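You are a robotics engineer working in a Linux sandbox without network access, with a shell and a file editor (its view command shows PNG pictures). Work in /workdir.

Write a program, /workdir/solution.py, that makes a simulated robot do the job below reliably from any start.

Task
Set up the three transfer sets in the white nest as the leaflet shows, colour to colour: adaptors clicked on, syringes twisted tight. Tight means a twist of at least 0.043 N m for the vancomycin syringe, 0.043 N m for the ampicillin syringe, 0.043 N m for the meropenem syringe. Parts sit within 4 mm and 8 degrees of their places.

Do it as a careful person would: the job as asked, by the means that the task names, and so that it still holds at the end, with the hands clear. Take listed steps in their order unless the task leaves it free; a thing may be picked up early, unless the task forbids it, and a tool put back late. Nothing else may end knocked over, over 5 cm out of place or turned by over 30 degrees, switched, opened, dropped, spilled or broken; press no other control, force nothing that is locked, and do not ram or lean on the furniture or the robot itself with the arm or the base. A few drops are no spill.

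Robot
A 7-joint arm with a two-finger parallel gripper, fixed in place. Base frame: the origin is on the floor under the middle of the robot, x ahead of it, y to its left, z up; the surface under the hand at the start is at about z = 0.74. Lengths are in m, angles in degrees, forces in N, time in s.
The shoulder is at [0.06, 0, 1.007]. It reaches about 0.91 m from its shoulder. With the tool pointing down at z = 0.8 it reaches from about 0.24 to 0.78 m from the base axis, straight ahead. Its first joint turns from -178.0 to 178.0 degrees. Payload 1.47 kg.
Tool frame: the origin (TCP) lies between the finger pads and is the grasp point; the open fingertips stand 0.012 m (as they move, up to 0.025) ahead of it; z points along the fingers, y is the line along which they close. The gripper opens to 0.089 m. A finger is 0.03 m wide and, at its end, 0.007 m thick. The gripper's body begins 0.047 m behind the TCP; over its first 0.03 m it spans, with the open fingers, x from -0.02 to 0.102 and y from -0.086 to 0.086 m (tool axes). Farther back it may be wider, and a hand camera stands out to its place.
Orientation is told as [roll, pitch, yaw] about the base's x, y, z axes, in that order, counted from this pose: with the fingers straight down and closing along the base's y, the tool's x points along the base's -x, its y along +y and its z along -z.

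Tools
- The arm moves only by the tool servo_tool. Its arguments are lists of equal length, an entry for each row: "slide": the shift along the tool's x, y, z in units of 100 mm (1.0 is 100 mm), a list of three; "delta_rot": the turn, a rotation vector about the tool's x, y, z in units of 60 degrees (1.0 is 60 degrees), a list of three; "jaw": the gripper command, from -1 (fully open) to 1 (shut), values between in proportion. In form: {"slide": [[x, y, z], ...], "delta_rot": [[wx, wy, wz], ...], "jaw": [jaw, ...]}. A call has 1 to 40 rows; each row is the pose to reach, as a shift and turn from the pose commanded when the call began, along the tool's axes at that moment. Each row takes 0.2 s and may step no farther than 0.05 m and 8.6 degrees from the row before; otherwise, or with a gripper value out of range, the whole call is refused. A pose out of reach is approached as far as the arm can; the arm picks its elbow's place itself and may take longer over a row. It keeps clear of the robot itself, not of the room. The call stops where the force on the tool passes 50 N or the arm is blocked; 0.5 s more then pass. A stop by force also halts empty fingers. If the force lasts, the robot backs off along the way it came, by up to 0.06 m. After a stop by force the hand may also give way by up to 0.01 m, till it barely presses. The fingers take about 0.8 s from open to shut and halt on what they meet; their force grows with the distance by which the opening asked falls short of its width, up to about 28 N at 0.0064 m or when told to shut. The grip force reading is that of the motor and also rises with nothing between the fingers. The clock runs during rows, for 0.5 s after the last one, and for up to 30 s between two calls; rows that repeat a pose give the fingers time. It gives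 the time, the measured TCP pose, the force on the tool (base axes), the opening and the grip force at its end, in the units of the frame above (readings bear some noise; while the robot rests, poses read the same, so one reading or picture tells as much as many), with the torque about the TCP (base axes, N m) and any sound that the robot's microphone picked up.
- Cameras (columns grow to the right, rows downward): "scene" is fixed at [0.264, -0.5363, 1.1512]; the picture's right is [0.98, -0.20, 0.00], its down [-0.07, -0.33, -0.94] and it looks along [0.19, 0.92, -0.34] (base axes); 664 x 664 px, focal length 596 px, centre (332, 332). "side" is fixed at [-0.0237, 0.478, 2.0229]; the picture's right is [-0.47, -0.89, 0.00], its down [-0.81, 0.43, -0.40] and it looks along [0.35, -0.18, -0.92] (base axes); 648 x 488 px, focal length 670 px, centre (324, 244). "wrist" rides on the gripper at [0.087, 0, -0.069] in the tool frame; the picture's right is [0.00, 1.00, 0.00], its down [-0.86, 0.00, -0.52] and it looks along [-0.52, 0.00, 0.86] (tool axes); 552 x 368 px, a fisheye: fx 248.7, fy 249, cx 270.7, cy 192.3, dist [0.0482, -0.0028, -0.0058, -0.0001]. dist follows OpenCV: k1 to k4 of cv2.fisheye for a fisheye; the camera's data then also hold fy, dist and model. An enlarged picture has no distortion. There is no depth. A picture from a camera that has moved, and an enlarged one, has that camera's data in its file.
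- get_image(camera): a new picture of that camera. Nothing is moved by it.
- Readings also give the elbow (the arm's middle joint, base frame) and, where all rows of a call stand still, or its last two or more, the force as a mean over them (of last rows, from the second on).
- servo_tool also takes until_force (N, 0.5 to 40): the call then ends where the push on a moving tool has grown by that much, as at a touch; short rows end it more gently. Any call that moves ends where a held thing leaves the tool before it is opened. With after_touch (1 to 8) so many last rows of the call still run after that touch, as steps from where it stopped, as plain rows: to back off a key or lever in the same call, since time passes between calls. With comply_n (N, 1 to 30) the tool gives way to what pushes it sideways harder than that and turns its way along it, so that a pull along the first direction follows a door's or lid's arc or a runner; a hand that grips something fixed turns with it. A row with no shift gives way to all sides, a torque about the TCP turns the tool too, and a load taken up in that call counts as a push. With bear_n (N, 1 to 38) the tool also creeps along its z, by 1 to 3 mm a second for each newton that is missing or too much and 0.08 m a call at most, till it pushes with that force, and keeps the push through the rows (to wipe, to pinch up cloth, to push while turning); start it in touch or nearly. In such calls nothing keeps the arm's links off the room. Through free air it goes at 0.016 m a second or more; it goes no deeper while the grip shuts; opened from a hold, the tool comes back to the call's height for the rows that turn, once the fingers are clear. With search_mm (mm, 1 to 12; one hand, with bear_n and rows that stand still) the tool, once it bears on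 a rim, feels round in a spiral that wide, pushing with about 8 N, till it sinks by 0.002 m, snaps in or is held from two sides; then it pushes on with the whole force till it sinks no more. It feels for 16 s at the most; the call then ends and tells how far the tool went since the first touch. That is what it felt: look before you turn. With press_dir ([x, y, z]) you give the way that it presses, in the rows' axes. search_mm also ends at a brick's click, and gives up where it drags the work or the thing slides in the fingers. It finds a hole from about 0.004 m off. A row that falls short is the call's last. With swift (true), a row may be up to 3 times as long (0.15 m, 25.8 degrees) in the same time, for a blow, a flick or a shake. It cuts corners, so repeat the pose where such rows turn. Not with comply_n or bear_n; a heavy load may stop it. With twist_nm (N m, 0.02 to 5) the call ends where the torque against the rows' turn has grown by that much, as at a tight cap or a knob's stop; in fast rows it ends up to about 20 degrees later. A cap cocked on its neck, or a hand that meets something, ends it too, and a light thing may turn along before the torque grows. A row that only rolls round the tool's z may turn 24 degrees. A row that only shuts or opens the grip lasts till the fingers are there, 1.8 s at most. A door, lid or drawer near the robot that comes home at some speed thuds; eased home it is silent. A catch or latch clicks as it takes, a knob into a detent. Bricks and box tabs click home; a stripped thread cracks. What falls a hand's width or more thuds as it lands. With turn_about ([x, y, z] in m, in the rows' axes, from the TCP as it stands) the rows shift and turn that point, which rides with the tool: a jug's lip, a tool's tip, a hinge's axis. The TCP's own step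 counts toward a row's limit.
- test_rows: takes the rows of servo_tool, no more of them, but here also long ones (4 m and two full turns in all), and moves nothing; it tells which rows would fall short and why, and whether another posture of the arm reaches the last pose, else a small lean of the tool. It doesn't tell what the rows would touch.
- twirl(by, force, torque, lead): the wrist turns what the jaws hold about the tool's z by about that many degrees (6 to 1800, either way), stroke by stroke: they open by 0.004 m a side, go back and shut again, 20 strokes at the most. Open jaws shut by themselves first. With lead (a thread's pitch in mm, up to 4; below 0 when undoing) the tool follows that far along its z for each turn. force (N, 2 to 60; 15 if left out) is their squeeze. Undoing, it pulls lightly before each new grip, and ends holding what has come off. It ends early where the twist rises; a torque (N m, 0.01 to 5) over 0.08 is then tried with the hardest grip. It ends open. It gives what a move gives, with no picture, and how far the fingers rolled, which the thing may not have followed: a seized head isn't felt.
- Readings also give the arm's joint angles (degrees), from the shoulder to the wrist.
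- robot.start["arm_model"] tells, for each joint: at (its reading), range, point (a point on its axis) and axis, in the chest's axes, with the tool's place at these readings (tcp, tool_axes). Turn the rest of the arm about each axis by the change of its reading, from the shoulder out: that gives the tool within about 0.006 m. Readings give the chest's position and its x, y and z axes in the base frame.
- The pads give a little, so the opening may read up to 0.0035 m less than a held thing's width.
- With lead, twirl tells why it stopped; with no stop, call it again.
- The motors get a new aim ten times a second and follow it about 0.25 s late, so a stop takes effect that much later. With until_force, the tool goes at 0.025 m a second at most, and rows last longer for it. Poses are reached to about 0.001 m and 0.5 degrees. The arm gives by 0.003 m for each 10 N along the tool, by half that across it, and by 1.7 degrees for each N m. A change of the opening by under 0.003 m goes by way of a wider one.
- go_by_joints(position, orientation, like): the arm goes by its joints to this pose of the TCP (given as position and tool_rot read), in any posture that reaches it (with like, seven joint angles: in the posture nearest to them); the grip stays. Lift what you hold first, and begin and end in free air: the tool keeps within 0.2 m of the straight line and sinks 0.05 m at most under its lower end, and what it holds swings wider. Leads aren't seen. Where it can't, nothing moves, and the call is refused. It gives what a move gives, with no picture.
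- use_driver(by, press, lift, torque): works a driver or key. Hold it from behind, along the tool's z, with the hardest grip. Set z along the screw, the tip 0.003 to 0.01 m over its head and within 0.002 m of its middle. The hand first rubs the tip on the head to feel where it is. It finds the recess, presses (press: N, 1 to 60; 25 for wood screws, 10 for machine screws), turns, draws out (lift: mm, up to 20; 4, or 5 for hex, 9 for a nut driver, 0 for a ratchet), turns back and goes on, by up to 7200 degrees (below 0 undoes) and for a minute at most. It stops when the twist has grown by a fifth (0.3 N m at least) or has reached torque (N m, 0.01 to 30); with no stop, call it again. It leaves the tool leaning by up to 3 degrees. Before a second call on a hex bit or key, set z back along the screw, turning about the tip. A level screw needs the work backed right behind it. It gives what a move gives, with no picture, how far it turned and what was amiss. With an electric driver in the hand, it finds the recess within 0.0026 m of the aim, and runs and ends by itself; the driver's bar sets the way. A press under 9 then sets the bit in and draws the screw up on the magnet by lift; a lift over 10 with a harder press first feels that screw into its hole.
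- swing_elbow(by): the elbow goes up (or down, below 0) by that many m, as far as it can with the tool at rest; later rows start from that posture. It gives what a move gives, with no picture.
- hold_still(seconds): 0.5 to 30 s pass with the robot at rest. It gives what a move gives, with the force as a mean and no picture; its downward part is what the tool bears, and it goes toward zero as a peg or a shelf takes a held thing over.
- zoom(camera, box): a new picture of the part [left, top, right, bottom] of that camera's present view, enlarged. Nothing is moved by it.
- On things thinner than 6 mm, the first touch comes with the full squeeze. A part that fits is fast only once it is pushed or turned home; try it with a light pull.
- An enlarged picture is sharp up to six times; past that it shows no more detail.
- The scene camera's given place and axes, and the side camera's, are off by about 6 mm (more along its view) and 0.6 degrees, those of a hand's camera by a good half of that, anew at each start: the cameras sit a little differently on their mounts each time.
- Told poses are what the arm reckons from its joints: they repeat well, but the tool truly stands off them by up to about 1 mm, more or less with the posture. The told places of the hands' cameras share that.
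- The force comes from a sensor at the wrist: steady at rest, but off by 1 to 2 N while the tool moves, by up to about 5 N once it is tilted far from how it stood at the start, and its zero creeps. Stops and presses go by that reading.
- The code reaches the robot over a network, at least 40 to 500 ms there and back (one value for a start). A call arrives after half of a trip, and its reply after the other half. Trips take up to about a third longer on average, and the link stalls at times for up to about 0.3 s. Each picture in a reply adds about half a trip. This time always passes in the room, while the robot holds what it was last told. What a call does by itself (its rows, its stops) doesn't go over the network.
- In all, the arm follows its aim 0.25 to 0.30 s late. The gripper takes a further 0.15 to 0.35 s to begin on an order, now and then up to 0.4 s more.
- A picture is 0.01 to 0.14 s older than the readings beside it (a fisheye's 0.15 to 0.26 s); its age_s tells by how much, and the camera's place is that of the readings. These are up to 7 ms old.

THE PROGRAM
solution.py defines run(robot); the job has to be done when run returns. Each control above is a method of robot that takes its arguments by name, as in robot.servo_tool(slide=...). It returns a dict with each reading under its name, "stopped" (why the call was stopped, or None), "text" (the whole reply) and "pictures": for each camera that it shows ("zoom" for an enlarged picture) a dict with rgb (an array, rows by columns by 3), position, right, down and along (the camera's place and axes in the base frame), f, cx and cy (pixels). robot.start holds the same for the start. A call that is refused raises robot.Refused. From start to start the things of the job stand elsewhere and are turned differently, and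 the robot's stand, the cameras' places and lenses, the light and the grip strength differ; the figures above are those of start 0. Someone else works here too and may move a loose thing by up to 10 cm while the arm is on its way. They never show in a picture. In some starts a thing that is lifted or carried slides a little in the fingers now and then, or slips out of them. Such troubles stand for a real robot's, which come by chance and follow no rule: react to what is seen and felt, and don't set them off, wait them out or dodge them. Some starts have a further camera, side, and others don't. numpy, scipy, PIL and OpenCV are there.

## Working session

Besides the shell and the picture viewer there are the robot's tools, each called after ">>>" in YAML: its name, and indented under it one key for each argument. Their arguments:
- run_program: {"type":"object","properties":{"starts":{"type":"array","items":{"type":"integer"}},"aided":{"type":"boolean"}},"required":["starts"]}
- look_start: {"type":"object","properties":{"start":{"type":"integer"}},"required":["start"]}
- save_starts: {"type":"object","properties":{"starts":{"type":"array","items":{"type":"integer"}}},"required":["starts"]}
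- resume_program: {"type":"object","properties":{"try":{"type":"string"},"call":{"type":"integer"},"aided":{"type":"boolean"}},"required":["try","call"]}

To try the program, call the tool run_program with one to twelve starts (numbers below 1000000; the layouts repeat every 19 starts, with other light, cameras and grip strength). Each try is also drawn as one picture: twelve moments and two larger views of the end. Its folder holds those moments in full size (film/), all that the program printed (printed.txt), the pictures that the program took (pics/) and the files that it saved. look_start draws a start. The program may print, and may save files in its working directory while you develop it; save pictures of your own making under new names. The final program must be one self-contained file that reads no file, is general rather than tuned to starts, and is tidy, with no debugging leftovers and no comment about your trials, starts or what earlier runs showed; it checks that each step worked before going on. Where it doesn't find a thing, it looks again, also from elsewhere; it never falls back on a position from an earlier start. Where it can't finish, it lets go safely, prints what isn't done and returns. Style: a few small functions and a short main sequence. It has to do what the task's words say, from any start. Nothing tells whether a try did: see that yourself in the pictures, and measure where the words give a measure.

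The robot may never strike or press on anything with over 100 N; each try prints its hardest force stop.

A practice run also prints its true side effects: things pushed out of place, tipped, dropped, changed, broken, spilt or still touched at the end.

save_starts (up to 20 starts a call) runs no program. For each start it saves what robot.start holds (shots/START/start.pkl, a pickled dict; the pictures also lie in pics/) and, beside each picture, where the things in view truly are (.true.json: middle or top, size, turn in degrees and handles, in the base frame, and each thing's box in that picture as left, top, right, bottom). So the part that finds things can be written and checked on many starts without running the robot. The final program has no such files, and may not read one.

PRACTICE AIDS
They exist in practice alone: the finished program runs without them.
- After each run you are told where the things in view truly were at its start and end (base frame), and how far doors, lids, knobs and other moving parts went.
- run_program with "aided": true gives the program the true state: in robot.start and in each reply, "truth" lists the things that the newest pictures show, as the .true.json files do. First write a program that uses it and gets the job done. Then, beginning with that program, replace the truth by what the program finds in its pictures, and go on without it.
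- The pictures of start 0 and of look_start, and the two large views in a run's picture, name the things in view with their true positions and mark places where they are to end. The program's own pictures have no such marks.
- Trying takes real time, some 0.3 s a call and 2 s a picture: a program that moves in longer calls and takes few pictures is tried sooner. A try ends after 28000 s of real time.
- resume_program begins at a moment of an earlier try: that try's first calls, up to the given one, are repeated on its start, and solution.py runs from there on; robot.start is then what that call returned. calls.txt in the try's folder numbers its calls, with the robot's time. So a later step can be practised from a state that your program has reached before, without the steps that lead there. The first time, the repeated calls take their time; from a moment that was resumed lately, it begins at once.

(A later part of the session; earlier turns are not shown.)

```bash
cd /workdir; cat src/c_fit.py src/d_arm.py
```

```text
# ---------------------------------------------------------------- measuring things by their edges

# Edges of the round parts: circles as (height, radius) and flanks as (from, to, radius).
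CIRCLES = {"vial": [(73, 10), (73, 4.5), (64, 10), (47, 21), (33, 21)],
           "adaptor": [(0, 14.5), (14, 14.5), (17, 7.5), (29, 7.5), (37, 3.9)],
           "syringe": [(114, 10.5), (96, 10.5), (74, 10.5)]}
FLANK_LINES = {"vial": [(64, 73, 10), (10, 47, 21)],
               "adaptor": [(0, 14, 14.5), (17, 29, 7.5)],
               "syringe": [(14, 96, 10.5)]}


def circle(centre, radius):
    angles = np.linspace(0, 360, int(3 * radius) + 8, endpoint=False)
    return np.hstack([ring(radius, 0, angles) + centre, heading(angles + 90)])


def line(start, end):
    start, end = np.array(start, float), np.array(end, float)
    points = np.linspace(start, end, int(np.linalg.norm(end - start) / 2) + 2)[1:-1]
    return np.hstack([points, 0 * points + unit(end - start)])


def rectangle(centre, length, width):
    corners = np.array([(-1, -1, 0), (1, -1, 0), (1, 1, 0), (-1, 1, 0)]) * [length / 2, width / 2, 0] + centre
    return [line(corners[i - 1], corners[i]) for i in range(4)]


def outline(kind, eye, flange):
    """The edge points of a thing that show from `eye`, and their tangents, all in its own frame."""
    if kind == "nest":
        edges = [circle(hole, 21.75) for hole in HOLES] + [e for x in HOLES[:, 0] for e in rectangle((x, -28, 31), 62, 16)]
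        edges = np.concatenate(edges)
        return edges[:, :3] * MM, edges[:, 3:]
    eye = eye / MM
    edges = [circle(height * UP, radius) for height, radius in CIRCLES[kind]]
    for low, high, radius in FLANK_LINES[kind]:
        graze = np.degrees(np.arccos(min(radius / np.hypot(*eye[:2]), 1)))
        edges += [line(p + low * UP, p + high * UP) for p in ring(radius, 0, bearing(eye) + np.array([graze, -graze]))]
    if flange:
        edges += rectangle(100 * UP, 36, 21)
    edges = np.concatenate(edges)
    ray = edges[:, None, :3] + unit(eye - edges[:, :3])[:, None] * np.arange(1.5, 90, 1.5)[:, None]
    inside = np.hypot(ray[..., 0], ray[..., 1]) < np.interp(ray[..., 2], *np.array(PROFILE[kind]).T, 0, 0) - 0.3
    if flange:
        inside |= (np.abs(ray - 98.8 * UP) < [18, 10.5, 1]).all(-1)
    edges = edges[~inside.any(1)]
    return edges[:, :3] * MM, edges[:, 3:]


def match_edges(kind, where, view, reach, flange=False):
    """For each edge point: the strongest edge in the picture within `reach` across it."""
    local, tangent = outline(kind, apply(np.linalg.inv(where), view.eye[None])[0], flange)
    shown = view.maps[view.pixels(apply(where, local)) + (SEEN,)] > 0
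    local, tangent = local[shown], tangent[shown]
    if not len(local):
        return local, local[:, :2], local[:, :2], local[:, 0]
    points = apply(where, local)
    at = view.project(points)
    normal = unit(view.project(apply(where, local + 0.1 * MM * tangent)) - at)[:, ::-1] * [1, -1]
    scale = view.camera["f"] / np.linalg.norm(points - view.eye, axis=1)[:, None]
    offsets = np.linspace(-reach, reach, 41)

    def sample(extra):
        spots = (at[:, None] + normal[:, None] * (offsets * scale + extra)[..., None]).astype(np.float32)
        return cv2.remap(view.rgb, spots[..., 0], spots[..., 1], cv2.INTER_LINEAR, borderMode=cv2.BORDER_REPLICATE)

    before, after = sample(-1.2), sample(1.2)
    change = (after - before) / (0.4 + (after + before).mean(2, keepdims=True) / 2)
    strength = np.linalg.norm(3 * change - 2.4 * change.mean(2, keepdims=True), axis=2)
    best = (strength * np.exp(-(offsets / reach) ** 2)).argmax(1)
    weight = ramp(strength[np.arange(len(best)), best] - strength.min(1), 0.025, 0.15)
    return local, at + normal * offsets[best, None] * scale, normal / scale, weight


def fit(kind, where, views, freedom, about=None, flange=False, mount=None):
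    """The pose that lays a thing's outline on the edges in the views, and the share that it matches.

    `freedom` tells how far it may shift along (mm) and turn about the axes of the frame `about`.
    With `mount`, the camera's place on the hand is corrected too.
    """
    about = where if about is None else about
    scale = np.concatenate([np.array(freedom[:3]) * MM, np.radians(freedom[3:])])

    def moved(x):
        change = pose(x[:3] * scale[:3])
        change[:3, :3] = Rotation.from_rotvec(x[3:6] * scale[3:]).as_matrix()
        if mount is not None:
            mount[:] = x[6:] * np.repeat([0.003, 0.006], 3)
        return about @ change @ np.linalg.inv(about) @ where

    def misses(x):
        now = moved(x)
        return np.concatenate([((view.project(apply(now, local)) - target) * across).sum(1)
                               for view, (local, target, across, _) in zip(views, matches)])

    x = np.zeros(6 if mount is None else 12)
    for reach in np.array(([8, 6, 4] if mount is not None else []) + [3, 2.5, 2, 1.5, 1, 1]) * MM:
        matches = [match_edges(kind, moved(x), view, reach, flange) for view in views]
        weight = np.concatenate([m[3] for m in matches])
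        for _ in range(2):
            trust = np.sqrt(weight / (1 + (misses(x) / (0.3 * reach)) ** 2)) / (0.8 * MM)
            x = least_squares(lambda y: np.concatenate([misses(y) * trust, y]), x, max_nfev=3).x
    return moved(x), (np.sqrt(weight) * (np.abs(misses(x)) < 0.5 * MM)).sum() / (len(weight) + 10)


def with_flange(where, views):
    """A syringe's pose, turned so that its x lies along the finger flange."""
    def support(turned):
        matches = [match_edges("syringe", turned, view, 0.8 * MM, True) for view in views]
        return np.concatenate([weight[local[:, 2] == 100 * MM] for local, _, _, weight in matches] + [[0]]).mean()

    return max((where @ pose(z=angle) for angle in range(0, 180, 5)), key=support)


def measure_part(kind, colour, rough, views):
    """A part's exact pose from close views, and how well it is borne out in the last of them."""
    anchor = ANCHOR[kind] * MM

    def score(guesses):
        axis = unit(guesses[:, 3:])
        return agreement(kind, colour, np.hstack([guesses[:, :3] - anchor * axis, axis]), views)

    start = np.concatenate([rough[:3, 3] + anchor * rough[:3, 2], rough[:3, 2]])
    guess = best_guess(score, start[None], np.array([0.002] * 3 + [0.03] * 3), 1)[1]
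    starts = [rough, part_pose(guess[:3] - anchor * unit(guess[3:]), unit(guess[3:]))]
    starts += [part_pose(guess[:3] - anchor * UP, UP)] * bool(lean(rough) < 25)
    fits = [fit(kind, s, views, (4, 4, 4, 10, 10, 0), s @ pose(anchor * UP)) for s in starts]
    where = max(fits, key=lambda pair: pair[1])[0]
    if kind == "syringe":
        where = fit(kind, with_flange(where, views), views, (2, 2, 2, 4, 4, 8), flange=True)[0]
    return where


def borne_out(kind, colour, where, views):
    """Whether both the colours and the edges in the views show the part at this pose."""
    colours = agreement(kind, colour, np.concatenate([where[:3, 3], where[:3, 2]])[None], views)[0]
    edges = fit(kind, where, views, (0.5, 0.5, 0.5, 1, 1, 0))[1]
    print("   borne", kind, colour, round(float(colours), 2), round(float(edges), 2))  # DEBUG
    return colours > 0.2 and edges > 0.25


# ---------------------------------------------------------------- the arm

FINGERS_DOWN = np.diag([-1.0, 1.0, -1.0])
JOINT_LIMITS = np.array([(-170, 170), (-110, 112), (-1, 1), (30, 172), (-170, 170), (-88, 165), (-158, 158)])
FULL_OPENING = 0.0887


class Arm:
    """The robot's controls, its last readings and a model of its joints."""

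    def __init__(self, robot):
        self.robot, self.jaw = robot, -1.0
        self.note(robot.hold_still(seconds=0.5))
        model, chest = robot.start["arm_model"], np.array(robot.start["chest position"])
        self.zero, self.points, self.axes = np.array(model["at"]), model["point"] + chest, unit(np.array(model["axis"]))
        self.zero_tool = pose(model["tcp"] + chest)
        self.zero_tool[:3, :3] = np.array(model["tool_axes"]).T

    def note(self, reply):
        self.reply, self.opening = reply, reply["gripper_width"]
        self.tool = pose(reply["position"])
        self.tool[:3, :3] = Rotation.from_euler("xyz", reply["tool_rot"], degrees=True).as_matrix() @ FINGERS_DOWN
        self.joints, self.force, self.moment = (np.array(reply[key]) for key in ("joint angles", "force", "moment"))
        return reply

    def forward(self, joints):
        """Tool poses, and the points and axes of the joints, for rows of joint angles."""
        chain, points, axes = np.tile(np.eye(4), (len(joints), 1, 1)), [], []
        for point, axis, angle in zip(self.points, self.axes, np.radians(joints - self.zero).T):
            points.append(chain[:, :3, :3] @ point + chain[:, :3, 3])
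            axes.append(chain[:, :3, :3] @ axis)
            chain[:, :3, :3] = chain[:, :3, :3] @ Rotation.from_rotvec(np.outer(angle, axis)).as_matrix()
            chain[:, :3, 3] = points[-1] - chain[:, :3, :3] @ point
        return chain @ self.zero_tool, np.stack(points, 1), np.stack(axes, 1)

    def solve(self, goals):
        """Joint angles with the elbow up for tool poses, and which of the poses are well within reach."""
        joints = np.tile([0.0, 15, 0, 100, 0, 65, 0], (len(goals), 1))
        joints[:, 0] = bearing(goals[:, :3, 3] - 0.2 * goals[:, :3, 2] - SHOULDER)
        joints[:, 6] = (joints[:, 0] - bearing(goals[:, :3, 1]) + 90) % 360 - 180
        used = [0, 1, 3, 4, 5, 6]
        for _ in range(25):
            tools, points, axes = self.forward(joints)
            turn = Rotation.from_matrix(goals[:, :3, :3] @ np.swapaxes(tools[:, :3, :3], 1, 2)).as_rotvec()
            error = np.hstack([goals[:, :3, 3] - tools[:, :3, 3], 0.3 * turn])
            jacobian = np.concatenate([np.cross(axes, tools[:, None, :3, 3] - points), 0.3 * axes], 2)[:, used]
            step = np.linalg.solve(jacobian @ np.swapaxes(jacobian, 1, 2) + 1e-4 * np.eye(6), jacobian @ error[..., None])[..., 0]
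            joints[:, used] += np.degrees(step / np.maximum(1, np.abs(step).max(1, keepdims=True) / 0.4))
        joints[:, 6] = (joints[:, 6] + 180) % 360 - 180
        within = ((joints >= JOINT_LIMITS[:, 0]) & (joints <= JOINT_LIMITS[:, 1])).all(1)
        return joints, within & (np.linalg.norm(error, axis=1) < MM)

    def follow(self, goals, **options):
        """Run through tool poses, one row each."""
        steps = np.linalg.inv(self.tool) @ np.array(goals)
        return self.note(self.robot.servo_tool(
            slide=(steps[:, :3, 3] / 0.1).tolist(), jaw=[self.jaw] * len(steps),
            delta_rot=(Rotation.from_matrix(steps[:, :3, :3]).as_rotvec(degrees=True) / 60).tolist(), **options))

    def move(self, goal, step=0.02, **options):
        """Go straight to a tool pose."""
        turn = Rotation.from_matrix(goal[:3, :3] @ self.tool[:3, :3].T)
        shift = goal[:3, 3] - self.tool[:3, 3]
        count = int(np.clip(max(np.linalg.norm(shift) / step, np.degrees(turn.magnitude()) / 7), 0, 38)) + 1
        rows = [shifted(self.tool, share * shift) for share in np.arange(1, count + 1) / count]
        for i, row in enumerate(rows):
            row[:3, :3] = (turn ** ((i + 1) / count)).as_matrix() @ row[:3, :3]
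        return self.follow(rows + rows[-1:], **options)

    def settle(self, goal):
        """Go to a tool pose and correct what is left of the way."""
        for _ in range(4):
            self.move(goal)
            if np.linalg.norm(goal[:3, 3] - self.tool[:3, 3]) < 0.6 * MM:
                break

    def swing(self, goal, joints):
        """Go by the joints to a tool pose."""
        angles = Rotation.from_matrix(goal[:3, :3] @ FINGERS_DOWN).as_euler("xyz", degrees=True)
        self.note(self.robot.go_by_joints(position=goal[:3, 3].tolist(), orientation=angles.tolist(), like=joints.tolist()))
        if np.linalg.norm(goal[:3, 3] - self.tool[:3, 3]) > 0.01:
            raise Trouble(f"the arm did not arrive ({self.reply['stopped']})")

    def grip(self, opening):
        jaw = float(np.clip(1 - 2 * opening / FULL_OPENING, -1, 1))
        if jaw != self.jaw:
            self.jaw = jaw
            self.follow([self.tool])

    def down(self):
        return (self.tool[:3, :3].T @ -UP).tolist()

    def unload(self, free_force):
        """Give way until the hand no longer presses on anything."""
        for _ in range(5):
            load = self.force - free_force
            if np.linalg.norm(load) < 2.5:
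                break
            self.move(shifted(self.tool, np.clip(load * [0.25, 0.25, 0.5], -10, 10) * MM), 0.004)
```

```bash
cd /workdir; cat src/e_plan.py src/z_debug.py
```

```text
# ---------------------------------------------------------------- what stands where, and what the hand can reach

ROLLS = np.arange(0, 360, 15)
HOVER = pose((0, 0, -0.07))
SPARE = 0.014
Grasp = collections.namedtuple("Grasp", "cost tool held width")

# Ways to hold a part: (height of the held point, its depth beyond the TCP, width, slants of the hand, cost).
# A syringe held above FLANGE_ZONE has the pads along the sides of its flange.
GRIPS = {
    "vial": [(44, 12, 42, range(0, 106, 15), 0), (44, 18, 42, (45, 60, 120), 0.5)],
    "adaptor": [(24, 18.5, 15, [0], 0), (25, 21, 15, (10, 20, 30), 0.2), (9, 19, 29, [0], 0.4), (10, 20, 29, (10, 20), 0.4),
                (8, 17, 29, range(60, 121, 15), 0)],
    "syringe": [(87, 10, 21, (0, 10, 20, 30), 0), (55, 10, 21, (45, 60), 0.3), (64, 10, 21, [60], 0.3),
                (55, 17, 21, [90], 0.3), (55, 21, 21, (70, 110), 0.3), (28, 21, 21, (70, 90, 110), 0.5)],
}
FLANGE_ZONE = 70


def hand_points(opening):
    boxes = hand_boxes(opening)
    return np.concatenate([box_points(*box, 10 if i < 4 else 17 if i < 13 else 35) for i, box in enumerate(boxes)])


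def part_points(kind):
    heights = np.arange(0, PROFILE[kind][-1][0], 9)
    return np.concatenate([ring(np.interp(h, *np.array(PROFILE[kind]).T), h, range(0, 360, 45)) for h in heights]) * MM


def hold(height, depth, slant):
    """The tool's pose in the frame of the part that it holds."""
    return pose(height * MM * UP, x=180, y=slant) @ pose(-depth * MM * UP)


def spun(where, angles):
    return np.array([where @ pose(z=angle) for angle in angles])


def centred(held):
    """A part's pose in the tool's frame once the closing fingers have centred and squared it."""
    upright = pose(held[:3, 3] * [1, 0, 1], y=np.degrees(np.arctan2(held[0, 2], held[2, 2])))
    return upright @ pose(z=90 * np.round(bearing(upright[:3, :3].T @ held[:3, 0]) / 90))


def levelled(where):
    """The same place of a round part, with its y level."""
    return pose(where[:3, 3], z=bearing(where[:3, 2]), y=lean(where))


class Bench:
    """The known things on the table, and the choice of hand poses among them."""

    def __init__(self, arm):
        self.arm, self.fixtures, self.parts, self.done = arm, {}, {}, set()

    def hole(self, colour):
        return apply(self.fixtures["nest"], HOLES[[colour]] * MM * [1, 1, 0])[0]

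    def clearance(self, points, ignore=()):
        """How far points are from the table, the robot's column and the known things."""
        gaps = [points[..., 2] - TABLE, np.maximum(np.hypot(points[..., 0], points[..., 1]) - 0.14, points[..., 2] - 1.05)]
        gaps += [fixture_distance(kind, where, points) - (0.008 if kind == "leaflet" else 0)
                 for kind, where in self.fixtures.items()]
        gaps += [part_distance(key[0], where, points) - 0.003 for key, where in self.parts.items() if key not in ignore]
        return np.minimum.reduce(gaps)

    def room(self, tools, joints, points, ignore=()):
        """For each tool pose, the least clearance of these hand points and of the forearm."""
        links = self.arm.forward(joints)[1]
        forearm = np.linspace(links[:, 3], links[:, 5], 5, axis=1)
        hand = [self.clearance(apply(tools[i:i + 100], points), ignore).min(1) for i in range(0, len(tools), 100)]
        return np.minimum(np.concatenate(hand), self.clearance(forearm, ignore).min(1) - 0.065)

    def cost(self, tools, opening, ignore=(), way_in=None):
        """How awkward each tool pose is, coming from the pose in `way_in`; infinite where it can't be done."""
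        total = np.zeros(len(tools))
        for poses in [tools] + ([] if way_in is None else [way_in]):
            left = np.flatnonzero(np.isfinite(total))
            if not len(left):
                break
            joints, fine = self.arm.solve(poses[left])
            total[left[~fine]] = np.inf
            if fine.any():
                left, joints = left[fine], joints[fine]
                room = self.room(poses[left], joints, hand_points(opening), ignore)
                total[left] += np.where(room > 0.001, ramp(room, 0.012, 0) + 0.001 * np.abs(joints[:, 6])
                                        + 0.3 * ramp(joints[:, 3], 45, 30) + 0.3 * (1 + poses[left, 2, 2]), np.inf)
        return total

    def grasps(self, key, nudge=(0, 0)):
        """The ways to take a part, cheapest first, with the best roll of the hand for each grip."""
        kind, where, found = key[0], self.parts[key], []
        for height, depth, width, slants, extra in GRIPS[kind]:
            aligned = kind == "syringe" and height > FLANGE_ZONE
            places = spun(where, (0, 180)) if aligned else spun(levelled(where), ROLLS + nudge[0])
            slants = sorted({sign * slant + nudge[1] for slant in slants for sign in (1, -1)})
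            holds = np.array([hold(height, depth, slant) for slant in slants])
            tools = places @ holds[:, None]
            costs = np.full(tools.shape[:2], np.inf)
            down = tools[..., 2, 2] < -0.4
            costs[down] = self.cost(tools[down], width * MM + SPARE, [key], tools[down] @ HOVER)
            found += [Grasp(row.min() + extra + abs(slant) / 50, options[row.argmin()], np.linalg.inv(grip), width * MM)
                      for row, options, grip, slant in zip(costs, tools, holds, slants) if np.isfinite(row.min())]
        return sorted(found, key=lambda grasp: grasp.cost)

    def seat(self, key, height):
        """The pose of a part upright over the one that it goes on, with its foot at this height (mm)."""
        kind, colour = key
        below = self.hole(colour) if kind == "vial" else self.parts[KINDS[KINDS.index(kind) - 1], colour][:3, 3]
        return pose((below[0], below[1], TABLE + height * MM))

    def placing(self, key, held, width):
        """The cost and the best pose for seating a part that is held so (its pose in the tool's frame)."""
        places = spun(self.seat(key, SEATED[key[0]]), -ROLLS)
        tools = places @ np.linalg.inv(held)
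        costs = self.cost(tools, width + SPARE, [(kind, key[1]) for kind in KINDS], shifted(tools, 0.05 * UP))
        arcs = np.array([free_arc(costs, i) for i in range(len(ROLLS))])
        if key[0] == "syringe":
            costs = np.where(arcs >= 45, costs - arcs / 180, np.inf)
        return costs.min(), places[costs.argmin()], arcs[costs.argmin()]

    def parking(self, key, held, width):
        """A free place near the robot for a held part: upright, or else lying with its top toward the robot."""
        known = np.array([where[:2, 3] for where in [*self.fixtures.values(), *self.parts.values()]], np.float32)
        hull = cv2.convexHull(known)
        spots = np.array([p for p in table_points(0.02) if cv2.pointPolygonTest(hull, p[:2], True) > -0.02])
        nearest = np.minimum.reduce([fixture_distance(k, w, spots) for k, w in self.fixtures.items()]
                                    + [part_distance(k[0], w, spots + 0.02 * UP) for k, w in self.parts.items()])
        spots = spots[np.argsort(np.abs(np.linalg.norm((spots - SHOULDER)[:, :2], axis=1) - 0.5) - 4 * np.minimum(nearest, 0.09))[:8]]
        middle = PROFILE[key[0]][-1][0] * MM / 2
        lying = [pose(spot, z=roll, y=90) @ pose(-middle * UP, z=side) for spot in spots for roll in ROLLS for side in (0, 180)]
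        lying = np.array([shifted(w, (TABLE - lowest(key[0], w[:3, 3], w[:3, 2])) * UP) for w in lying])
        for places in (np.concatenate([spun(pose(spot), ROLLS) for spot in spots]), lying):
            tools = places @ np.linalg.inv(held)
            costs = self.cost(tools, width + SPARE, [key], tools @ HOVER)
            costs += (places[:, :2, 2] * unit(places[:, :2, 3])).sum(1)
            costs[self.clearance(apply(places, part_points(key[0])) + 0.004 * UP, [key]).min(1) < 0.003] = np.inf
            if np.isfinite(costs.min()):
                return places[costs.argmin()]
        raise Trouble("there is no free place to put a part down")

    def vantages(self, point, count, distance, ignore=()):
        """Hand poses that see a point from directions as different as can be."""
        outward = bearing(point - SHOULDER)
        tools = np.array([pose(point, z=outward, y=-slant) @ pose(z=roll, x=180) @ pose(-distance * UP)
                          for slant in (0, 20, 40, 55) for roll in ROLLS[::2]])
        costs = self.cost(tools, 0.06) + np.repeat([0, 0.1, 0.3, 0.5], len(ROLLS) // 2)
        eyes = apply(tools, np.array([[0.087, 0, -0.069]]))[:, 0]
        rays = unit(eyes - point)
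        hidden = self.clearance(point + rays[:, None] * np.arange(0.03, 0.16, 0.01)[:, None], ignore).min(1)
        costs += 1.5 * ramp(hidden, 0.015, 0) + ramp(rays[:, 2], 0.87, 1)
        chosen = []
        while len(chosen) < count and np.isfinite(costs.min()):
            chosen.append(tools[costs.argmin()])
            costs = costs + 2 * ramp(rays @ rays[costs.argmin()], 0.7, 1)
        if not chosen:
            raise Trouble("there is no place to look from")
        return chosen

    def travel(self, goal, load=None):
        """Swing to a hand pose by the first way that is clear, going by raised postures if need be."""
        arm = self.arm
        end = arm.solve(goal[None])[0][0]
        points = hand_points(arm.opening)
        if load is not None:
            points = np.concatenate([points, load])
        for _ in range(3):
            lifted = arm.solve(shifted(np.array([arm.tool, goal]), 0.08 * UP))
            over = [[q] if fine else [] for q, fine in zip(*lifted)]
            near = [[np.array([q[0], -11, 0, 112, 0, 79, q[6]])] for q in (arm.joints, end)]
            for stops in ([], over[0], over[1], over[0] + over[1], near[0], near[1], near[0] + near[1],
                          over[0] + near[0] + near[1] + over[1]):
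                path = [arm.joints, *stops, end]
                joints = np.concatenate([np.linspace(a, b, 24) for a, b in zip(path, path[1:])])
                room = self.room(arm.forward(joints)[0], joints, points)
                if room.min() < min(0.025, room[0] - 0.002, room[-1] - 0.002) or room.min() < 0.002:
                    continue
                try:
                    for stop in stops:
                        arm.swing(arm.forward(stop[None])[0][0], stop)
                    return arm.swing(goal, end)
                except arm.robot.Refused as refusal:
                    print("   refused", refusal)  # DEBUG
                    continue
            arm.move(shifted(arm.tool, 0.04 * UP))
        raise Trouble("there is no clear way for the arm")


def free_arc(costs, start):
    """How far the hand can turn on from one of a ring of poses, up to half a turn."""
    ahead = np.isfinite(np.roll(costs, -start))[:13]
    return 15 * (np.cumprod(ahead).sum() - 1)


# ---- development wrapper (not part of the final program)
import builtins, pickle, time, traceback
_log = open('log.txt', 'w', buffering=1)
_state = {'truth': {}, 'n': 0, 'clock': 0, 'job': None, 'pics': 0}
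np.set_printoptions(precision=4, suppress=True, linewidth=200)
def print(*a):
    builtins.print(f"[{_state['n']} {_state['clock']}s p{_state['pics']}]", *a, file=_log)
    if not str(a[0]).startswith((' ', 'nest', 'board', 'leaflet', 'vial', 'adaptor', 'syringe')): builtins.print(_state['n'], *a)
class _Proxy:
    def __init__(s, r): s._r = r; s.start = r.start; s.Refused = r.Refused
    def __getattr__(s, n):
        def call(**k):
            rep = getattr(s._r, n)(**k); _state['n'] += 1; _state['clock'] = rep.get('clock', _state['clock'])
            for t in rep.get('truth') or []: _state['truth'][t['name']] = dict(t, n=_state['n'])
            if rep.get('stopped') or rep.get('heard') or 'out of reach' in rep['text']: print('     *', n, str(rep.get('stopped'))[:150], rep.get('heard'), rep.get('force'), 'REACH' * ('out of reach' in rep['text']))
            if n in ('get_image', 'zoom'):
                pic = dict(list(rep['pictures'].values())[0]); pic['rgb'] = cv2.imencode('.png', pic['rgb'])[1]; j = _state['job']
                stack = [f.name for f in traceback.extract_stack()]
                with open('shots.pk', 'ab') as f: pickle.dump(dict(pic=pic, tool=j.arm.tool, w=j.arm.opening, truth=rep.get('truth'), n=_state['n'], stack=stack[-6:-1], white=j.white, mount=j.mount.copy(), parts=dict(j.parts), fixtures=dict(j.fixtures), key=j.key, held=j.held, cur=_state.get('cur')), f)
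                _state['pics'] += 1
            return rep
        return call
def _true(key):
    n = {'vial': 'open %s vial', 'syringe': '%s syringe'}.get(key[0]); n = n % ('vancomycin', 'ampicillin', 'meropenem')[key[1]] if n else COLOURS[key[1]] + ' vial adaptor'
    return _state['truth'].get(n)
def _err(key, W):
    t = _true(key)
    if t is None or W is None: return ''
    d = (W[:3, 3] + W[:3, 2] * PROFILE[key[0]][-1][0] / 2000 - t['centre']) * 1000
    return f"{key[0][0]}{key[1]} err {d.round(1)} lean {lean(W):.1f}/{t['tilt']}" + (f" yaw {(bearing(W[:3, 0]) - t['yaw'] + 90) % 180 - 90:.0f}" if key[0] == 'syringe' else '') + (f" (old {t['n']})" if t['n'] < _state['n'] - 25 else '')
def _wrap(name, after):
    f = getattr(Job, name)
    def g(self, *a, **k):
        if name == 'view_of': _state['cur'] = a
        r = f(self, *a, **k); after(self, *a); return r
    setattr(Job, name, g)
_wrap('view_of', lambda s, *a: None)
_wrap('survey', lambda s, *a: print('  SURVEY mount', s.mount, 'nest', s.fixtures['nest'][:2, 3], round(bearing(s.fixtures['nest'][:3, 0]), 2), _state['truth'].get('vial nest', {}).get('centre'), _state['truth'].get('vial nest', {}).get('yaw'), '\n   ' + '\n   '.join(_err(k, w) for k, w in s.parts.items())))
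_wrap('inspect', lambda s, k: print('  INSPECT', _err(k, s.parts[k])))
_wrap('take', lambda s, k, *a: print('  TAKEN', _err(k, s.parts[k]), 'w', s.arm.opening, 'held', s.held[:3, 3], round(lean(s.held), 1)))
_wrap('check_hold', lambda s: print('  HOLD', _err(s.key, s.arm.tool @ s.held), 'q', s.arm.joints))
_wrap('confirm', lambda s, k: print('  CONFIRM', _err(k, s.parts[k])))
_init = Job.__init__
def _i(self, r): _state['job'] = self; _init(self, r)
Job.__init__ = _i
_run = run
def run(robot):
    t0 = time.time()
    try: _run(_Proxy(robot))
    finally: print(f'real {time.time() - t0:.0f} cpu {time.process_time():.0f}')
```

```bash
cd /workdir; cat src/f_job.py
```

```text
# ---------------------------------------------------------------- the job

# Heights of a part's foot over the table (mm): on the rim of its seat, loosely in it, and home.
ON_RIM = {"vial": 31, "adaptor": 84, "syringe": 111}
LOOSE = {"vial": 11, "adaptor": 80, "syringe": 106}
SEATED = {"vial": 11, "adaptor": 74, "syringe": 103}
TIGHT = 0.06


def name(key):
    return f"{COLOURS[key[1]]} {key[0]}"


class Job(Bench):
    """Looking, taking and fitting."""

    def __init__(self, robot):
        super().__init__(Arm(robot))
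        self.robot, self.white, self.mount = robot, None, np.zeros(6)
        self.key = self.held = None
        self.threaded = {}

    def picture(self):
        self.arm.note(self.robot.hold_still(seconds=0.5))
        return self.robot.get_image(camera="wrist")["pictures"]["wrist"], self.arm.tool, self.arm.opening

    def close_up(self, points):
        """An enlarged wrist view that takes in these points."""
        self.arm.note(self.robot.hold_still(seconds=0.5))
        at = self.wide.project(apply(self.wide.tool @ np.linalg.inv(self.arm.tool), points))
        size = self.wide.rgb.shape[1::-1]
        box = np.concatenate([np.clip(at.min(0) - 12, 0, np.subtract(size, 40)), np.clip(at.max(0) + 12, 40, size)])
        picture = self.robot.zoom(camera="wrist", box=box.astype(int).tolist())["pictures"]["zoom"]
        return View(picture, self.white, self.mount, self.arm.tool, self.arm.opening)

    def overview(self, bearings, height):
        """Wide wrist views from two arcs over the table."""
        self.arm.grip(0)
        stations = [(b, 0.43, 50) for b in bearings] + [(b, 0.52, 15) for b in bearings[::-1]]
        shots = []
        for angle, radius, slant in stations:
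            self.travel(pose(SHOULDER + radius * heading(angle) + height * UP, z=angle, x=180, y=slant))
            shots.append(self.picture())
        if self.white is None:
            self.white = table_colour([shot[0] for shot in shots])
        views = [View(picture, self.white, self.mount, tool, opening) for picture, tool, opening in shots]
        self.wide = views[0]
        return views

    def work_bearings(self):
        """Directions from the shoulder that span the work, as the fixed camera shows it."""
        picture = self.robot.get_image(camera="scene")["pictures"]["scene"]
        views = [View(picture, table_colour([picture]), np.zeros(6))]
        found = [find_fixture(kind, views) for kind in ("nest", "board")]
        if any(where is None for where in found):
            return bearing(self.arm.tool[:3, 3] - SHOULDER) + np.linspace(-60, 60, 7)
        nest, board = (bearing(where[:3, 3] - SHOULDER) for where in found)
        side = np.sign(board - nest)
        return np.linspace(nest - 5 * side, board + 25 * side, 5)

    def measure_nest(self):
        """Measure the nest from three sides, which also shows how the camera sits on the hand."""
        self.arm.grip(FULL_OPENING)
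        nest, views = self.fixtures["nest"], []
        for tool in self.vantages(nest[:3, 3] + 0.031 * UP, 3, 0.16):
            self.travel(tool)
            views.append(self.close_up(apply(nest, grid([-105, 0, 105], [-40, 32], [31]) * MM)))
        nest, share = fit("nest", nest, views, (8, 8, 0, 0, 0, 3), mount=self.mount)
        print("   nest share", share)  # DEBUG
        if share < 0.4:
            raise Trouble("the nest is not where it seemed to be")
        self.fixtures["nest"] = nest

    def survey(self, attempt):
        """Find the fixtures and every part that is not fitted yet."""
        bearings = self.work_bearings() + (0, 8, -8)[attempt % 3]
        if abs(bearings[-1] - self.arm.joints[0]) < abs(bearings[0] - self.arm.joints[0]):
            bearings = bearings[::-1]
        views = self.overview(bearings, 1.06)
        for kind in ("board", "leaflet", "nest"):
            where = find_fixture(kind, views)
            if where is None and kind not in self.fixtures:
                raise Trouble(f"the {kind} was not found")
            if where is not None and (kind != "nest" or not self.done):
                self.fixtures[kind] = where
        fitted = {key: self.parts[key] for key in self.done | set(self.threaded)}

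        def free(points):
            gaps = [fixture_distance(kind, self.fixtures[kind], points) for kind in ("nest", "leaflet")]
            return np.minimum.reduce(gaps + [part_distance(key[0], w, points) for key, w in fitted.items()]) > 0.006

        wanted = [key for key in itertools.product(KINDS, range(3)) if key not in fitted]
        self.parts = fitted | find_parts(wanted, views, free)
        if not self.done:
            self.measure_nest()
            self.parts = fitted | find_parts(wanted, views, free)

    def view_of(self, key, where):
        return self.close_up(apply(where, part_points(key[0])))

    def inspect(self, key):
        """Look at a part from two sides and measure it."""
        kind, where = key[0], self.parts[key]
        self.arm.grip(0.06)
        views = []
        for tool in self.vantages(apply(where, ANCHOR[kind] * MM * UP[None])[0], 2, 0.11, [(k, key[1]) for k in KINDS]):
            self.travel(tool)
            views.append(self.view_of(key, where))
        where = measure_part(*key, where, views)
        if not borne_out(*key, where, views):
            raise Trouble(f"the {name(key)} is not where it was seen")
        self.parts[key] = where
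        return views

    def choose_grasp(self, key, nudges=1):
        """The best way to take a part, and what it costs to seat it so: infinite if it has to be put down first."""
        for nudge in [(0, 0), *RANDOM.uniform(-7, 7, (nudges - 1, 2))]:
            grasps = self.grasps(key, nudge)
            if grasps:
                totals = [grasp.cost + self.placing(key, grasp.held, grasp.width)[0] for grasp in grasps[:8]]
                return grasps[np.argmin(totals)], min(totals)
        return None, np.inf

    def take(self, key, grasp, views):
        """Take a part and lift it, after a last look from just above."""
        arm, kind, where = self.arm, key[0], self.parts[key]
        arm.grip(grasp.width + SPARE)
        self.travel(grasp.tool @ HOVER)
        views = views + [self.view_of(key, where)]
        now = fit(kind, where, views, (2, 2, 2, 4, 4, 4 * (kind == "syringe")), flange=kind == "syringe")[0]
        if not borne_out(*key, now, views[-1:]):
            raise Trouble(f"the {name(key)} has moved")
        self.parts[key] = now
        self.close_on(key, now @ np.linalg.inv(where) @ grasp.tool, grasp.width)
        arm.move(shifted(arm.tool, 0.05 * UP))

    def close_on(self, key, tool, width):
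        arm = self.arm
        arm.move(tool @ pose(-0.035 * UP))
        arm.move(tool, 0.005, until_force=5)
        if np.linalg.norm(arm.tool[:3, 3] - tool[:3, 3]) < 0.003:
            arm.grip(0)
            if abs(arm.opening - width) < 0.004:
                self.key, self.held = key, centred(np.linalg.inv(arm.tool) @ self.parts[key])
                return
            arm.grip(width + SPARE)
        arm.move(arm.tool @ HOVER)
        raise Trouble(f"the fingers did not get hold of the {name(key)}")

    def let_go(self):
        """Open the fingers and draw the hand back along them."""
        arm = self.arm
        self.parts[self.key] = arm.tool @ self.held
        self.key = None
        arm.grip(arm.opening + SPARE)
        arm.move(arm.tool @ HOVER)

    def check_hold(self):
        """See that the part is still in the fingers, and how it sits there now."""
        arm, key = self.arm, self.key
        if arm.opening < 0.01:
            self.key = None
            raise Trouble(f"the {name(key)} slipped out")
        where = arm.tool @ self.held
        views = [self.view_of(key, where)]
        starts = [shifted(where, -slide * MM * UP) for slide in range(0, 16, 3)]
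        fits = [fit(key[0], start, views, (0.3, 0.3, 2, 0.3, 0.7, 0), arm.tool) for start in starts]
        where, share = max(fits, key=lambda pair: pair[1])
        print("   in hand", share, (np.linalg.inv(self.held) @ np.linalg.inv(arm.tool) @ where)[:3, 3].round(4))  # DEBUG
        if share > 0.3:
            self.held = np.linalg.inv(arm.tool) @ where

    def carry(self, where, height):
        """Bring the held part to this height over a pose, and check the hold there."""
        arm, key = self.arm, self.key
        self.parts.pop(key, None)
        self.travel(shifted(where, height * UP) @ np.linalg.inv(self.held), apply(self.held, part_points(key[0])))
        self.check_hold()

    def lower(self, where, free_height):
        """Bring the held part down toward a pose until it touches; tells how far above it that is."""
        arm, to_tool = self.arm, np.linalg.inv(self.held)
        arm.settle(shifted(where, free_height * UP) @ to_tool)
        self.free_force = arm.force
        arm.move(shifted(arm.tool, -(free_height + 0.004) * UP), 0.003, until_force=3)
        return self.above(where)

    def above(self, where):
        return (self.arm.tool @ self.held)[2, 3] - where[2, 3]

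    def park(self):
        """Put the held part down at a free place."""
        where = self.parking(self.key, self.held, self.arm.opening)
        self.carry(where, 0.06)
        self.lower(where, 0.01)
        self.let_go()

    def insert(self):
        """Set the held part loosely into its seat; tells how far the hand can turn from there."""
        arm, key, kind = self.arm, self.key, self.key[0]
        cost, where, arc = self.placing(key, self.held, arm.opening)
        if not np.isfinite(cost):
            raise Trouble(f"the place of the {name(key)} can't be reached")
        where[2, 3] = TABLE + LOOSE[kind] * MM
        rim = (ON_RIM[kind] - LOOSE[kind]) * MM
        self.carry(where, rim + 0.03)
        for _ in range(2):
            gap = self.lower(where, rim + 0.005)
            print("   touch gap", gap)  # DEBUG
            if gap > max(rim / 2, 0.0025) or gap > 0.004:
                arm.follow([arm.tool] * 3, bear_n=8, search_mm=4, press_dir=arm.down())
                arm.unload(self.free_force)
                gap = self.above(where)
                print("   search gap", gap)  # DEBUG
            if gap < 0.0028:
                return arc
            arm.move(shifted(arm.tool, 0.03 * UP))
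            self.check_hold()
        raise Trouble(f"the {name(key)} did not go into its place")

    def click(self):
        """Press the held adaptor onto its vial."""
        arm = self.arm
        heard = arm.follow([arm.tool] * 12, bear_n=22, press_dir=arm.down()).get("heard")
        print("   click", heard, self.above(self.seat(self.key, SEATED["adaptor"])))  # DEBUG
        arm.unload(self.free_force)

    def stroke(self, angle, force):
        """Turn the held syringe clockwise while pressing it down; tells the twist at the end."""
        arm = self.arm
        foot, before = (arm.tool @ self.held)[:3, 3], arm.moment[2]
        turns = [0] * 4 + list(np.linspace(0, angle, int(angle / 8) + 2))
        arm.follow([pose(foot, z=-turn) @ pose(-foot) @ arm.tool for turn in turns], bear_n=force, press_dir=arm.down())
        twist = arm.moment[2] - before - np.cross((arm.tool @ self.held)[:3, 3] - arm.tool[:3, 3], arm.force - self.free_force)[2]
        print("   stroke", angle, force, "twist", twist, arm.moment[2] - before, arm.force, arm.reply["stopped"], (arm.tool @ self.held)[:3, 3])  # DEBUG
        arm.unload(self.free_force)
        return twist

    def twist_grasp(self, key):
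        """The hold on a seated syringe that gives the longest stroke: (tool pose, width, angle)."""
        where = self.parts[key] = pose(self.hole(key[1]) + SEATED["syringe"] * MM * UP, z=bearing(self.parts[key][:3, 0]))
        places, best = spun(where, -ROLLS), (-np.inf, None)
        for slant in (0, 10, 20, 30):
            tools = places @ hold(87, 10, slant)
            costs = self.cost(tools, 0.05, [(kind, key[1]) for kind in KINDS], tools @ HOVER)
            for i in range(0, len(ROLLS), 6):
                arc = free_arc(costs, i)
                value = min(arc, 90) + arc / 8 - slant - 10 * (i % 12 > 0) if arc > 0 else -np.inf
                best = max(best, (value, (tools[i], 0.036 if i % 12 else 0.021, arc)), key=lambda pair: pair[0])
        if best[1] is None:
            raise Trouble(f"the {name(key)} can't be reached for twisting")
        return best[1]

    def tighten(self, key):
        """Twist a seated syringe, stroke by stroke, until it is tight."""
        arm = self.arm
        for _ in range(12):
            tool, width, angle = self.twist_grasp(key)
            arm.grip(width + SPARE)
            self.travel(tool @ HOVER)
            self.free_force = arm.force
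            self.close_on(key, tool, width)
            twist = self.stroke(angle, 15)
            self.threaded[key] += angle
            self.let_go()
            if twist > TIGHT:
                return
        raise Trouble(f"the {name(key)} does not get tight")

    def confirm(self, key):
        """Look at a part in its seat, measure it there and check that it is home."""
        kind, where = key[0], self.parts[key]
        views = [self.view_of(key, where)]
        home = self.seat(key, SEATED[kind])
        starts = [shifted(home, rise * MM * UP) for rise in (0, 3, 6)]
        now = max((fit(kind, start, views, (0.7, 0.7, 3, 1, 1, 0)) for start in starts), key=lambda pair: pair[1])[0]
        print("   confirm", key, ((now - home)[:3, 3] / MM).round(1), lean(now))  # DEBUG
        if not borne_out(*key, now, views) or now[2, 3] - home[2, 3] > 0.0035:
            raise Trouble(f"the {name(key)} is not home")
        self.parts[key] = now

    def make_room(self, key):
        """Move the nearest loose neighbour of a part that the hand can't get at."""
        gaps = {other: np.linalg.norm(where[:2, 3] - self.parts[key][:2, 3]) for other, where in self.parts.items()
                if other != key and other not in self.done and other not in self.threaded}
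        for other in sorted(gaps, key=gaps.get):
            if gaps[other] < 0.13 and self.grasps(other):
                views = self.inspect(other)
                for grasp in self.grasps(other):
                    self.take(other, grasp, views)
                    return self.park()
        raise Trouble(f"the {name(key)} can't be reached")

    def fit_part(self, key):
        """Take a part, seat it and make it fast."""
        if key not in self.threaded:
            views = self.inspect(key)
            grasp, cost = self.choose_grasp(key, 12)
            print("   grasp", key, cost, grasp and (180 - lean(grasp.held), grasp.width))  # DEBUG
            if grasp is None:
                return self.make_room(key)
            self.take(key, grasp, views)
            if not np.isfinite(cost):
                return self.park()
            arc = self.insert()
            if key[0] == "adaptor":
                self.click()
            if key[0] == "syringe":
                self.stroke(arc, 6)
                self.threaded[key] = arc
            self.let_go()
        if key[0] == "syringe":
            self.inspect(key)
            self.tighten(key)
        self.confirm(key)
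        self.done.add(key)

    def next_part(self):
        """The next part of the leaflet's present step: one for a far hole first, else the easiest."""
        def rank(key):
            grasp, cost = self.choose_grasp(key)
            far = np.linalg.norm((self.hole(key[1]) - SHOULDER)[:2]) - 0.67
            return key not in self.threaded, grasp is None, min(cost, 5) - 200 * max(far, 0)

        for kind in KINDS:
            keys = [(kind, colour) for colour in range(3) if (kind, colour) not in self.done]
            seen = [key for key in keys if key in self.parts]
            if seen:
                return min(seen, key=rank)
            if keys:
                raise Trouble(f"the {name(keys[0])} was not found")


def run(robot):
    job = Job(robot)
    job.arm.move(shifted(job.arm.tool, max(1.07 - job.arm.tool[2, 3], 0) * UP))
    for attempt in range(8):
        try:
            if job.key:
                job.park()
            job.survey(attempt)
            while len(job.done) < 9:
                job.fit_part(job.next_part())
            break
        except Trouble as trouble:
            print(f"Looking again: {trouble}.")
    job.travel(pose(SHOULDER + 0.42 * heading(job.arm.joints[0]) + 1.07 * UP, z=job.arm.joints[0], x=180))
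    left = [name(key) for key in itertools.product(KINDS, range(3)) if key not in job.done]
    print("Not done: " + ", ".join(left) if left else "All three sets are fitted and tight.")
```

View /workdir/start0/pics/000_scene.png

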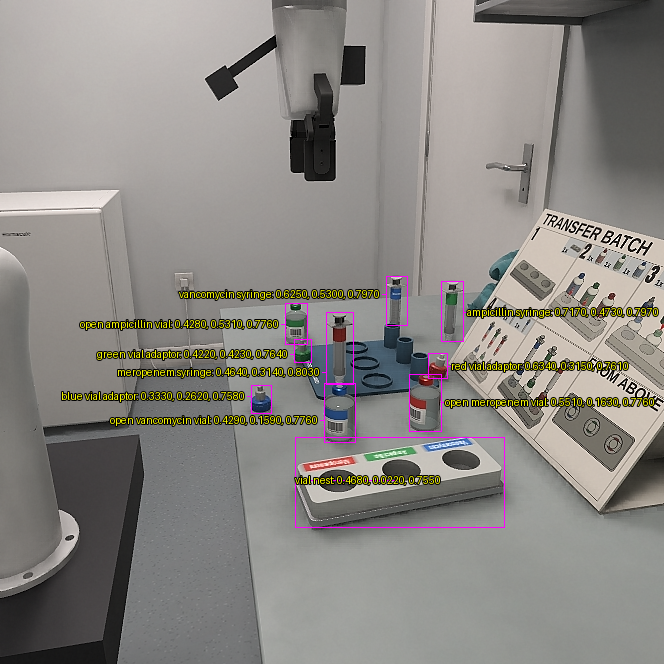

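>>> run_program:
  starts: [2,5]
  aided: true

```text
start 2: the program ran to its end; ended at 838 s after 506 calls; force stops 0; side effects: none; picture: runs/018_start2/film.png
truly, at the start (base frame, m): vial nest middle [0.559, -0.311, 0.755], turned -119.0 degrees; open vancomycin vial middle [0.426, 0.189, 0.776], turned -98.0 degrees; open ampicillin vial middle [0.741, 0.082, 0.776], turned 124.0 degrees; open meropenem vial middle [0.497, -0.126, 0.776], turned -178.0 degrees; blue vial adaptor middle [0.383, 0.128, 0.758], turned 87.0 degrees; vancomycin syringe middle [0.638, -0.011, 0.797], turned 146.0 degrees; green vial adaptor middle [0.561, 0.005, 0.764], turned -23.0 degrees; ampicillin syringe middle [0.514, 0.207, 0.797], turned -42.0 degrees; red vial adaptor middle [0.467, 0.054, 0.764], turned -84.0 degrees; meropenem syringe middle [0.402, -0.192, 0.797], turned 133.0 degrees; transfer set board middle [0.52, 0.025, 0.763], turned -90.0 degrees
truly, at the end (base frame, m): vial nest middle [0.559, -0.311, 0.755], turned -119.0 degrees; open vancomycin vial middle [0.602, -0.249, 0.787], turned -68.0 degrees; open ampicillin vial middle [0.564, -0.314, 0.787], turned -147.0 degrees; open meropenem vial middle [0.527, -0.379, 0.787], turned 99.0 degrees; blue vial adaptor middle [0.601, -0.249, 0.832], turned 122.0 degrees; vancomycin syringe middle [0.601, -0.25, 0.9], turned -164.0 degrees; green vial adaptor middle [0.564, -0.314, 0.832], turned -169.0 degrees; ampicillin syringe middle [0.564, -0.315, 0.9], turned -180.0 degrees; red vial adaptor middle [0.527, -0.379, 0.832], turned 162.0 degrees; meropenem syringe middle [0.527, -0.379, 0.9], turned -30.0 degrees; transfer set board middle [0.52, 0.025, 0.763], turned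 -90.0 degrees; transfer batch leaflet middle [0.77, -0.2, 0.873], turned -90.0 degrees
189 Looking again: the blue adaptor was not found.
453 Looking again: the blue syringe is not home.
506 All three sets are fitted and tight.
506 real 1033 cpu 44

start 5: the program ran to its end; ended at 357 s after 317 calls; force stops 0; side effects: none; picture: runs/018_start5/film.png
truly, at the start (base frame, m): vial nest middle [0.569, 0.077, 0.755], turned -96.0 degrees; open vancomycin vial middle [0.391, 0.144, 0.776], turned 3.0 degrees; open ampicillin vial middle [0.298, 0.421, 0.776], turned -25.0 degrees; open meropenem vial middle [0.231, 0.351, 0.776], turned 30.0 degrees; blue vial adaptor middle [0.383, 0.298, 0.764], turned -47.0 degrees; vancomycin syringe middle [0.646, 0.245, 0.797], turned -71.0 degrees; green vial adaptor middle [0.542, 0.478, 0.758], turned 40.0 degrees; ampicillin syringe middle [0.32, 0.211, 0.797], turned -140.0 degrees; red vial adaptor middle [0.68, 0.175, 0.758], turned -26.0 degrees; meropenem syringe middle [0.388, 0.515, 0.797], turned -35.0 degrees
truly, at the end (base frame, m): vial nest middle [0.569, 0.077, 0.755], turned -96.0 degrees; open vancomycin vial middle [0.391, 0.144, 0.776], turned 3.0 degrees; open ampicillin vial middle [0.575, 0.077, 0.787], turned -102.0 degrees; open meropenem vial middle [0.569, 0.002, 0.787], turned -54.0 degrees; blue vial adaptor middle [0.383, 0.298, 0.764], turned -47.0 degrees; vancomycin syringe middle [0.646, 0.245, 0.797], turned -71.0 degrees; green vial adaptor middle [0.542, 0.478, 0.758], turned 40.0 degrees; ampicillin syringe middle [0.32, 0.211, 0.797], turned -140.0 degrees; red vial adaptor middle [0.68, 0.175, 0.758], turned -26.0 degrees; meropenem syringe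 middle [0.388, 0.515, 0.797], turned -35.0 degrees; transfer set board middle [0.434, 0.315, 0.763], turned -45.0 degrees; transfer batch leaflet middle [0.775, 0.312, 0.873], turned -43.0 degrees
98 Looking again: the blue vial was not found.
130 Looking again: the blue vial was not found.
161 Looking again: the blue vial was not found.
192 Looking again: the blue vial was not found.
223 Looking again: the blue vial was not found.
254 Looking again: the blue vial was not found.
285 Looking again: the blue vial was not found.
316 Looking again: the blue vial was not found.
317 Not done: blue vial, blue adaptor, green adaptor, red adaptor, blue syringe, green syringe, red syringe
317 real 445 cpu 47
```

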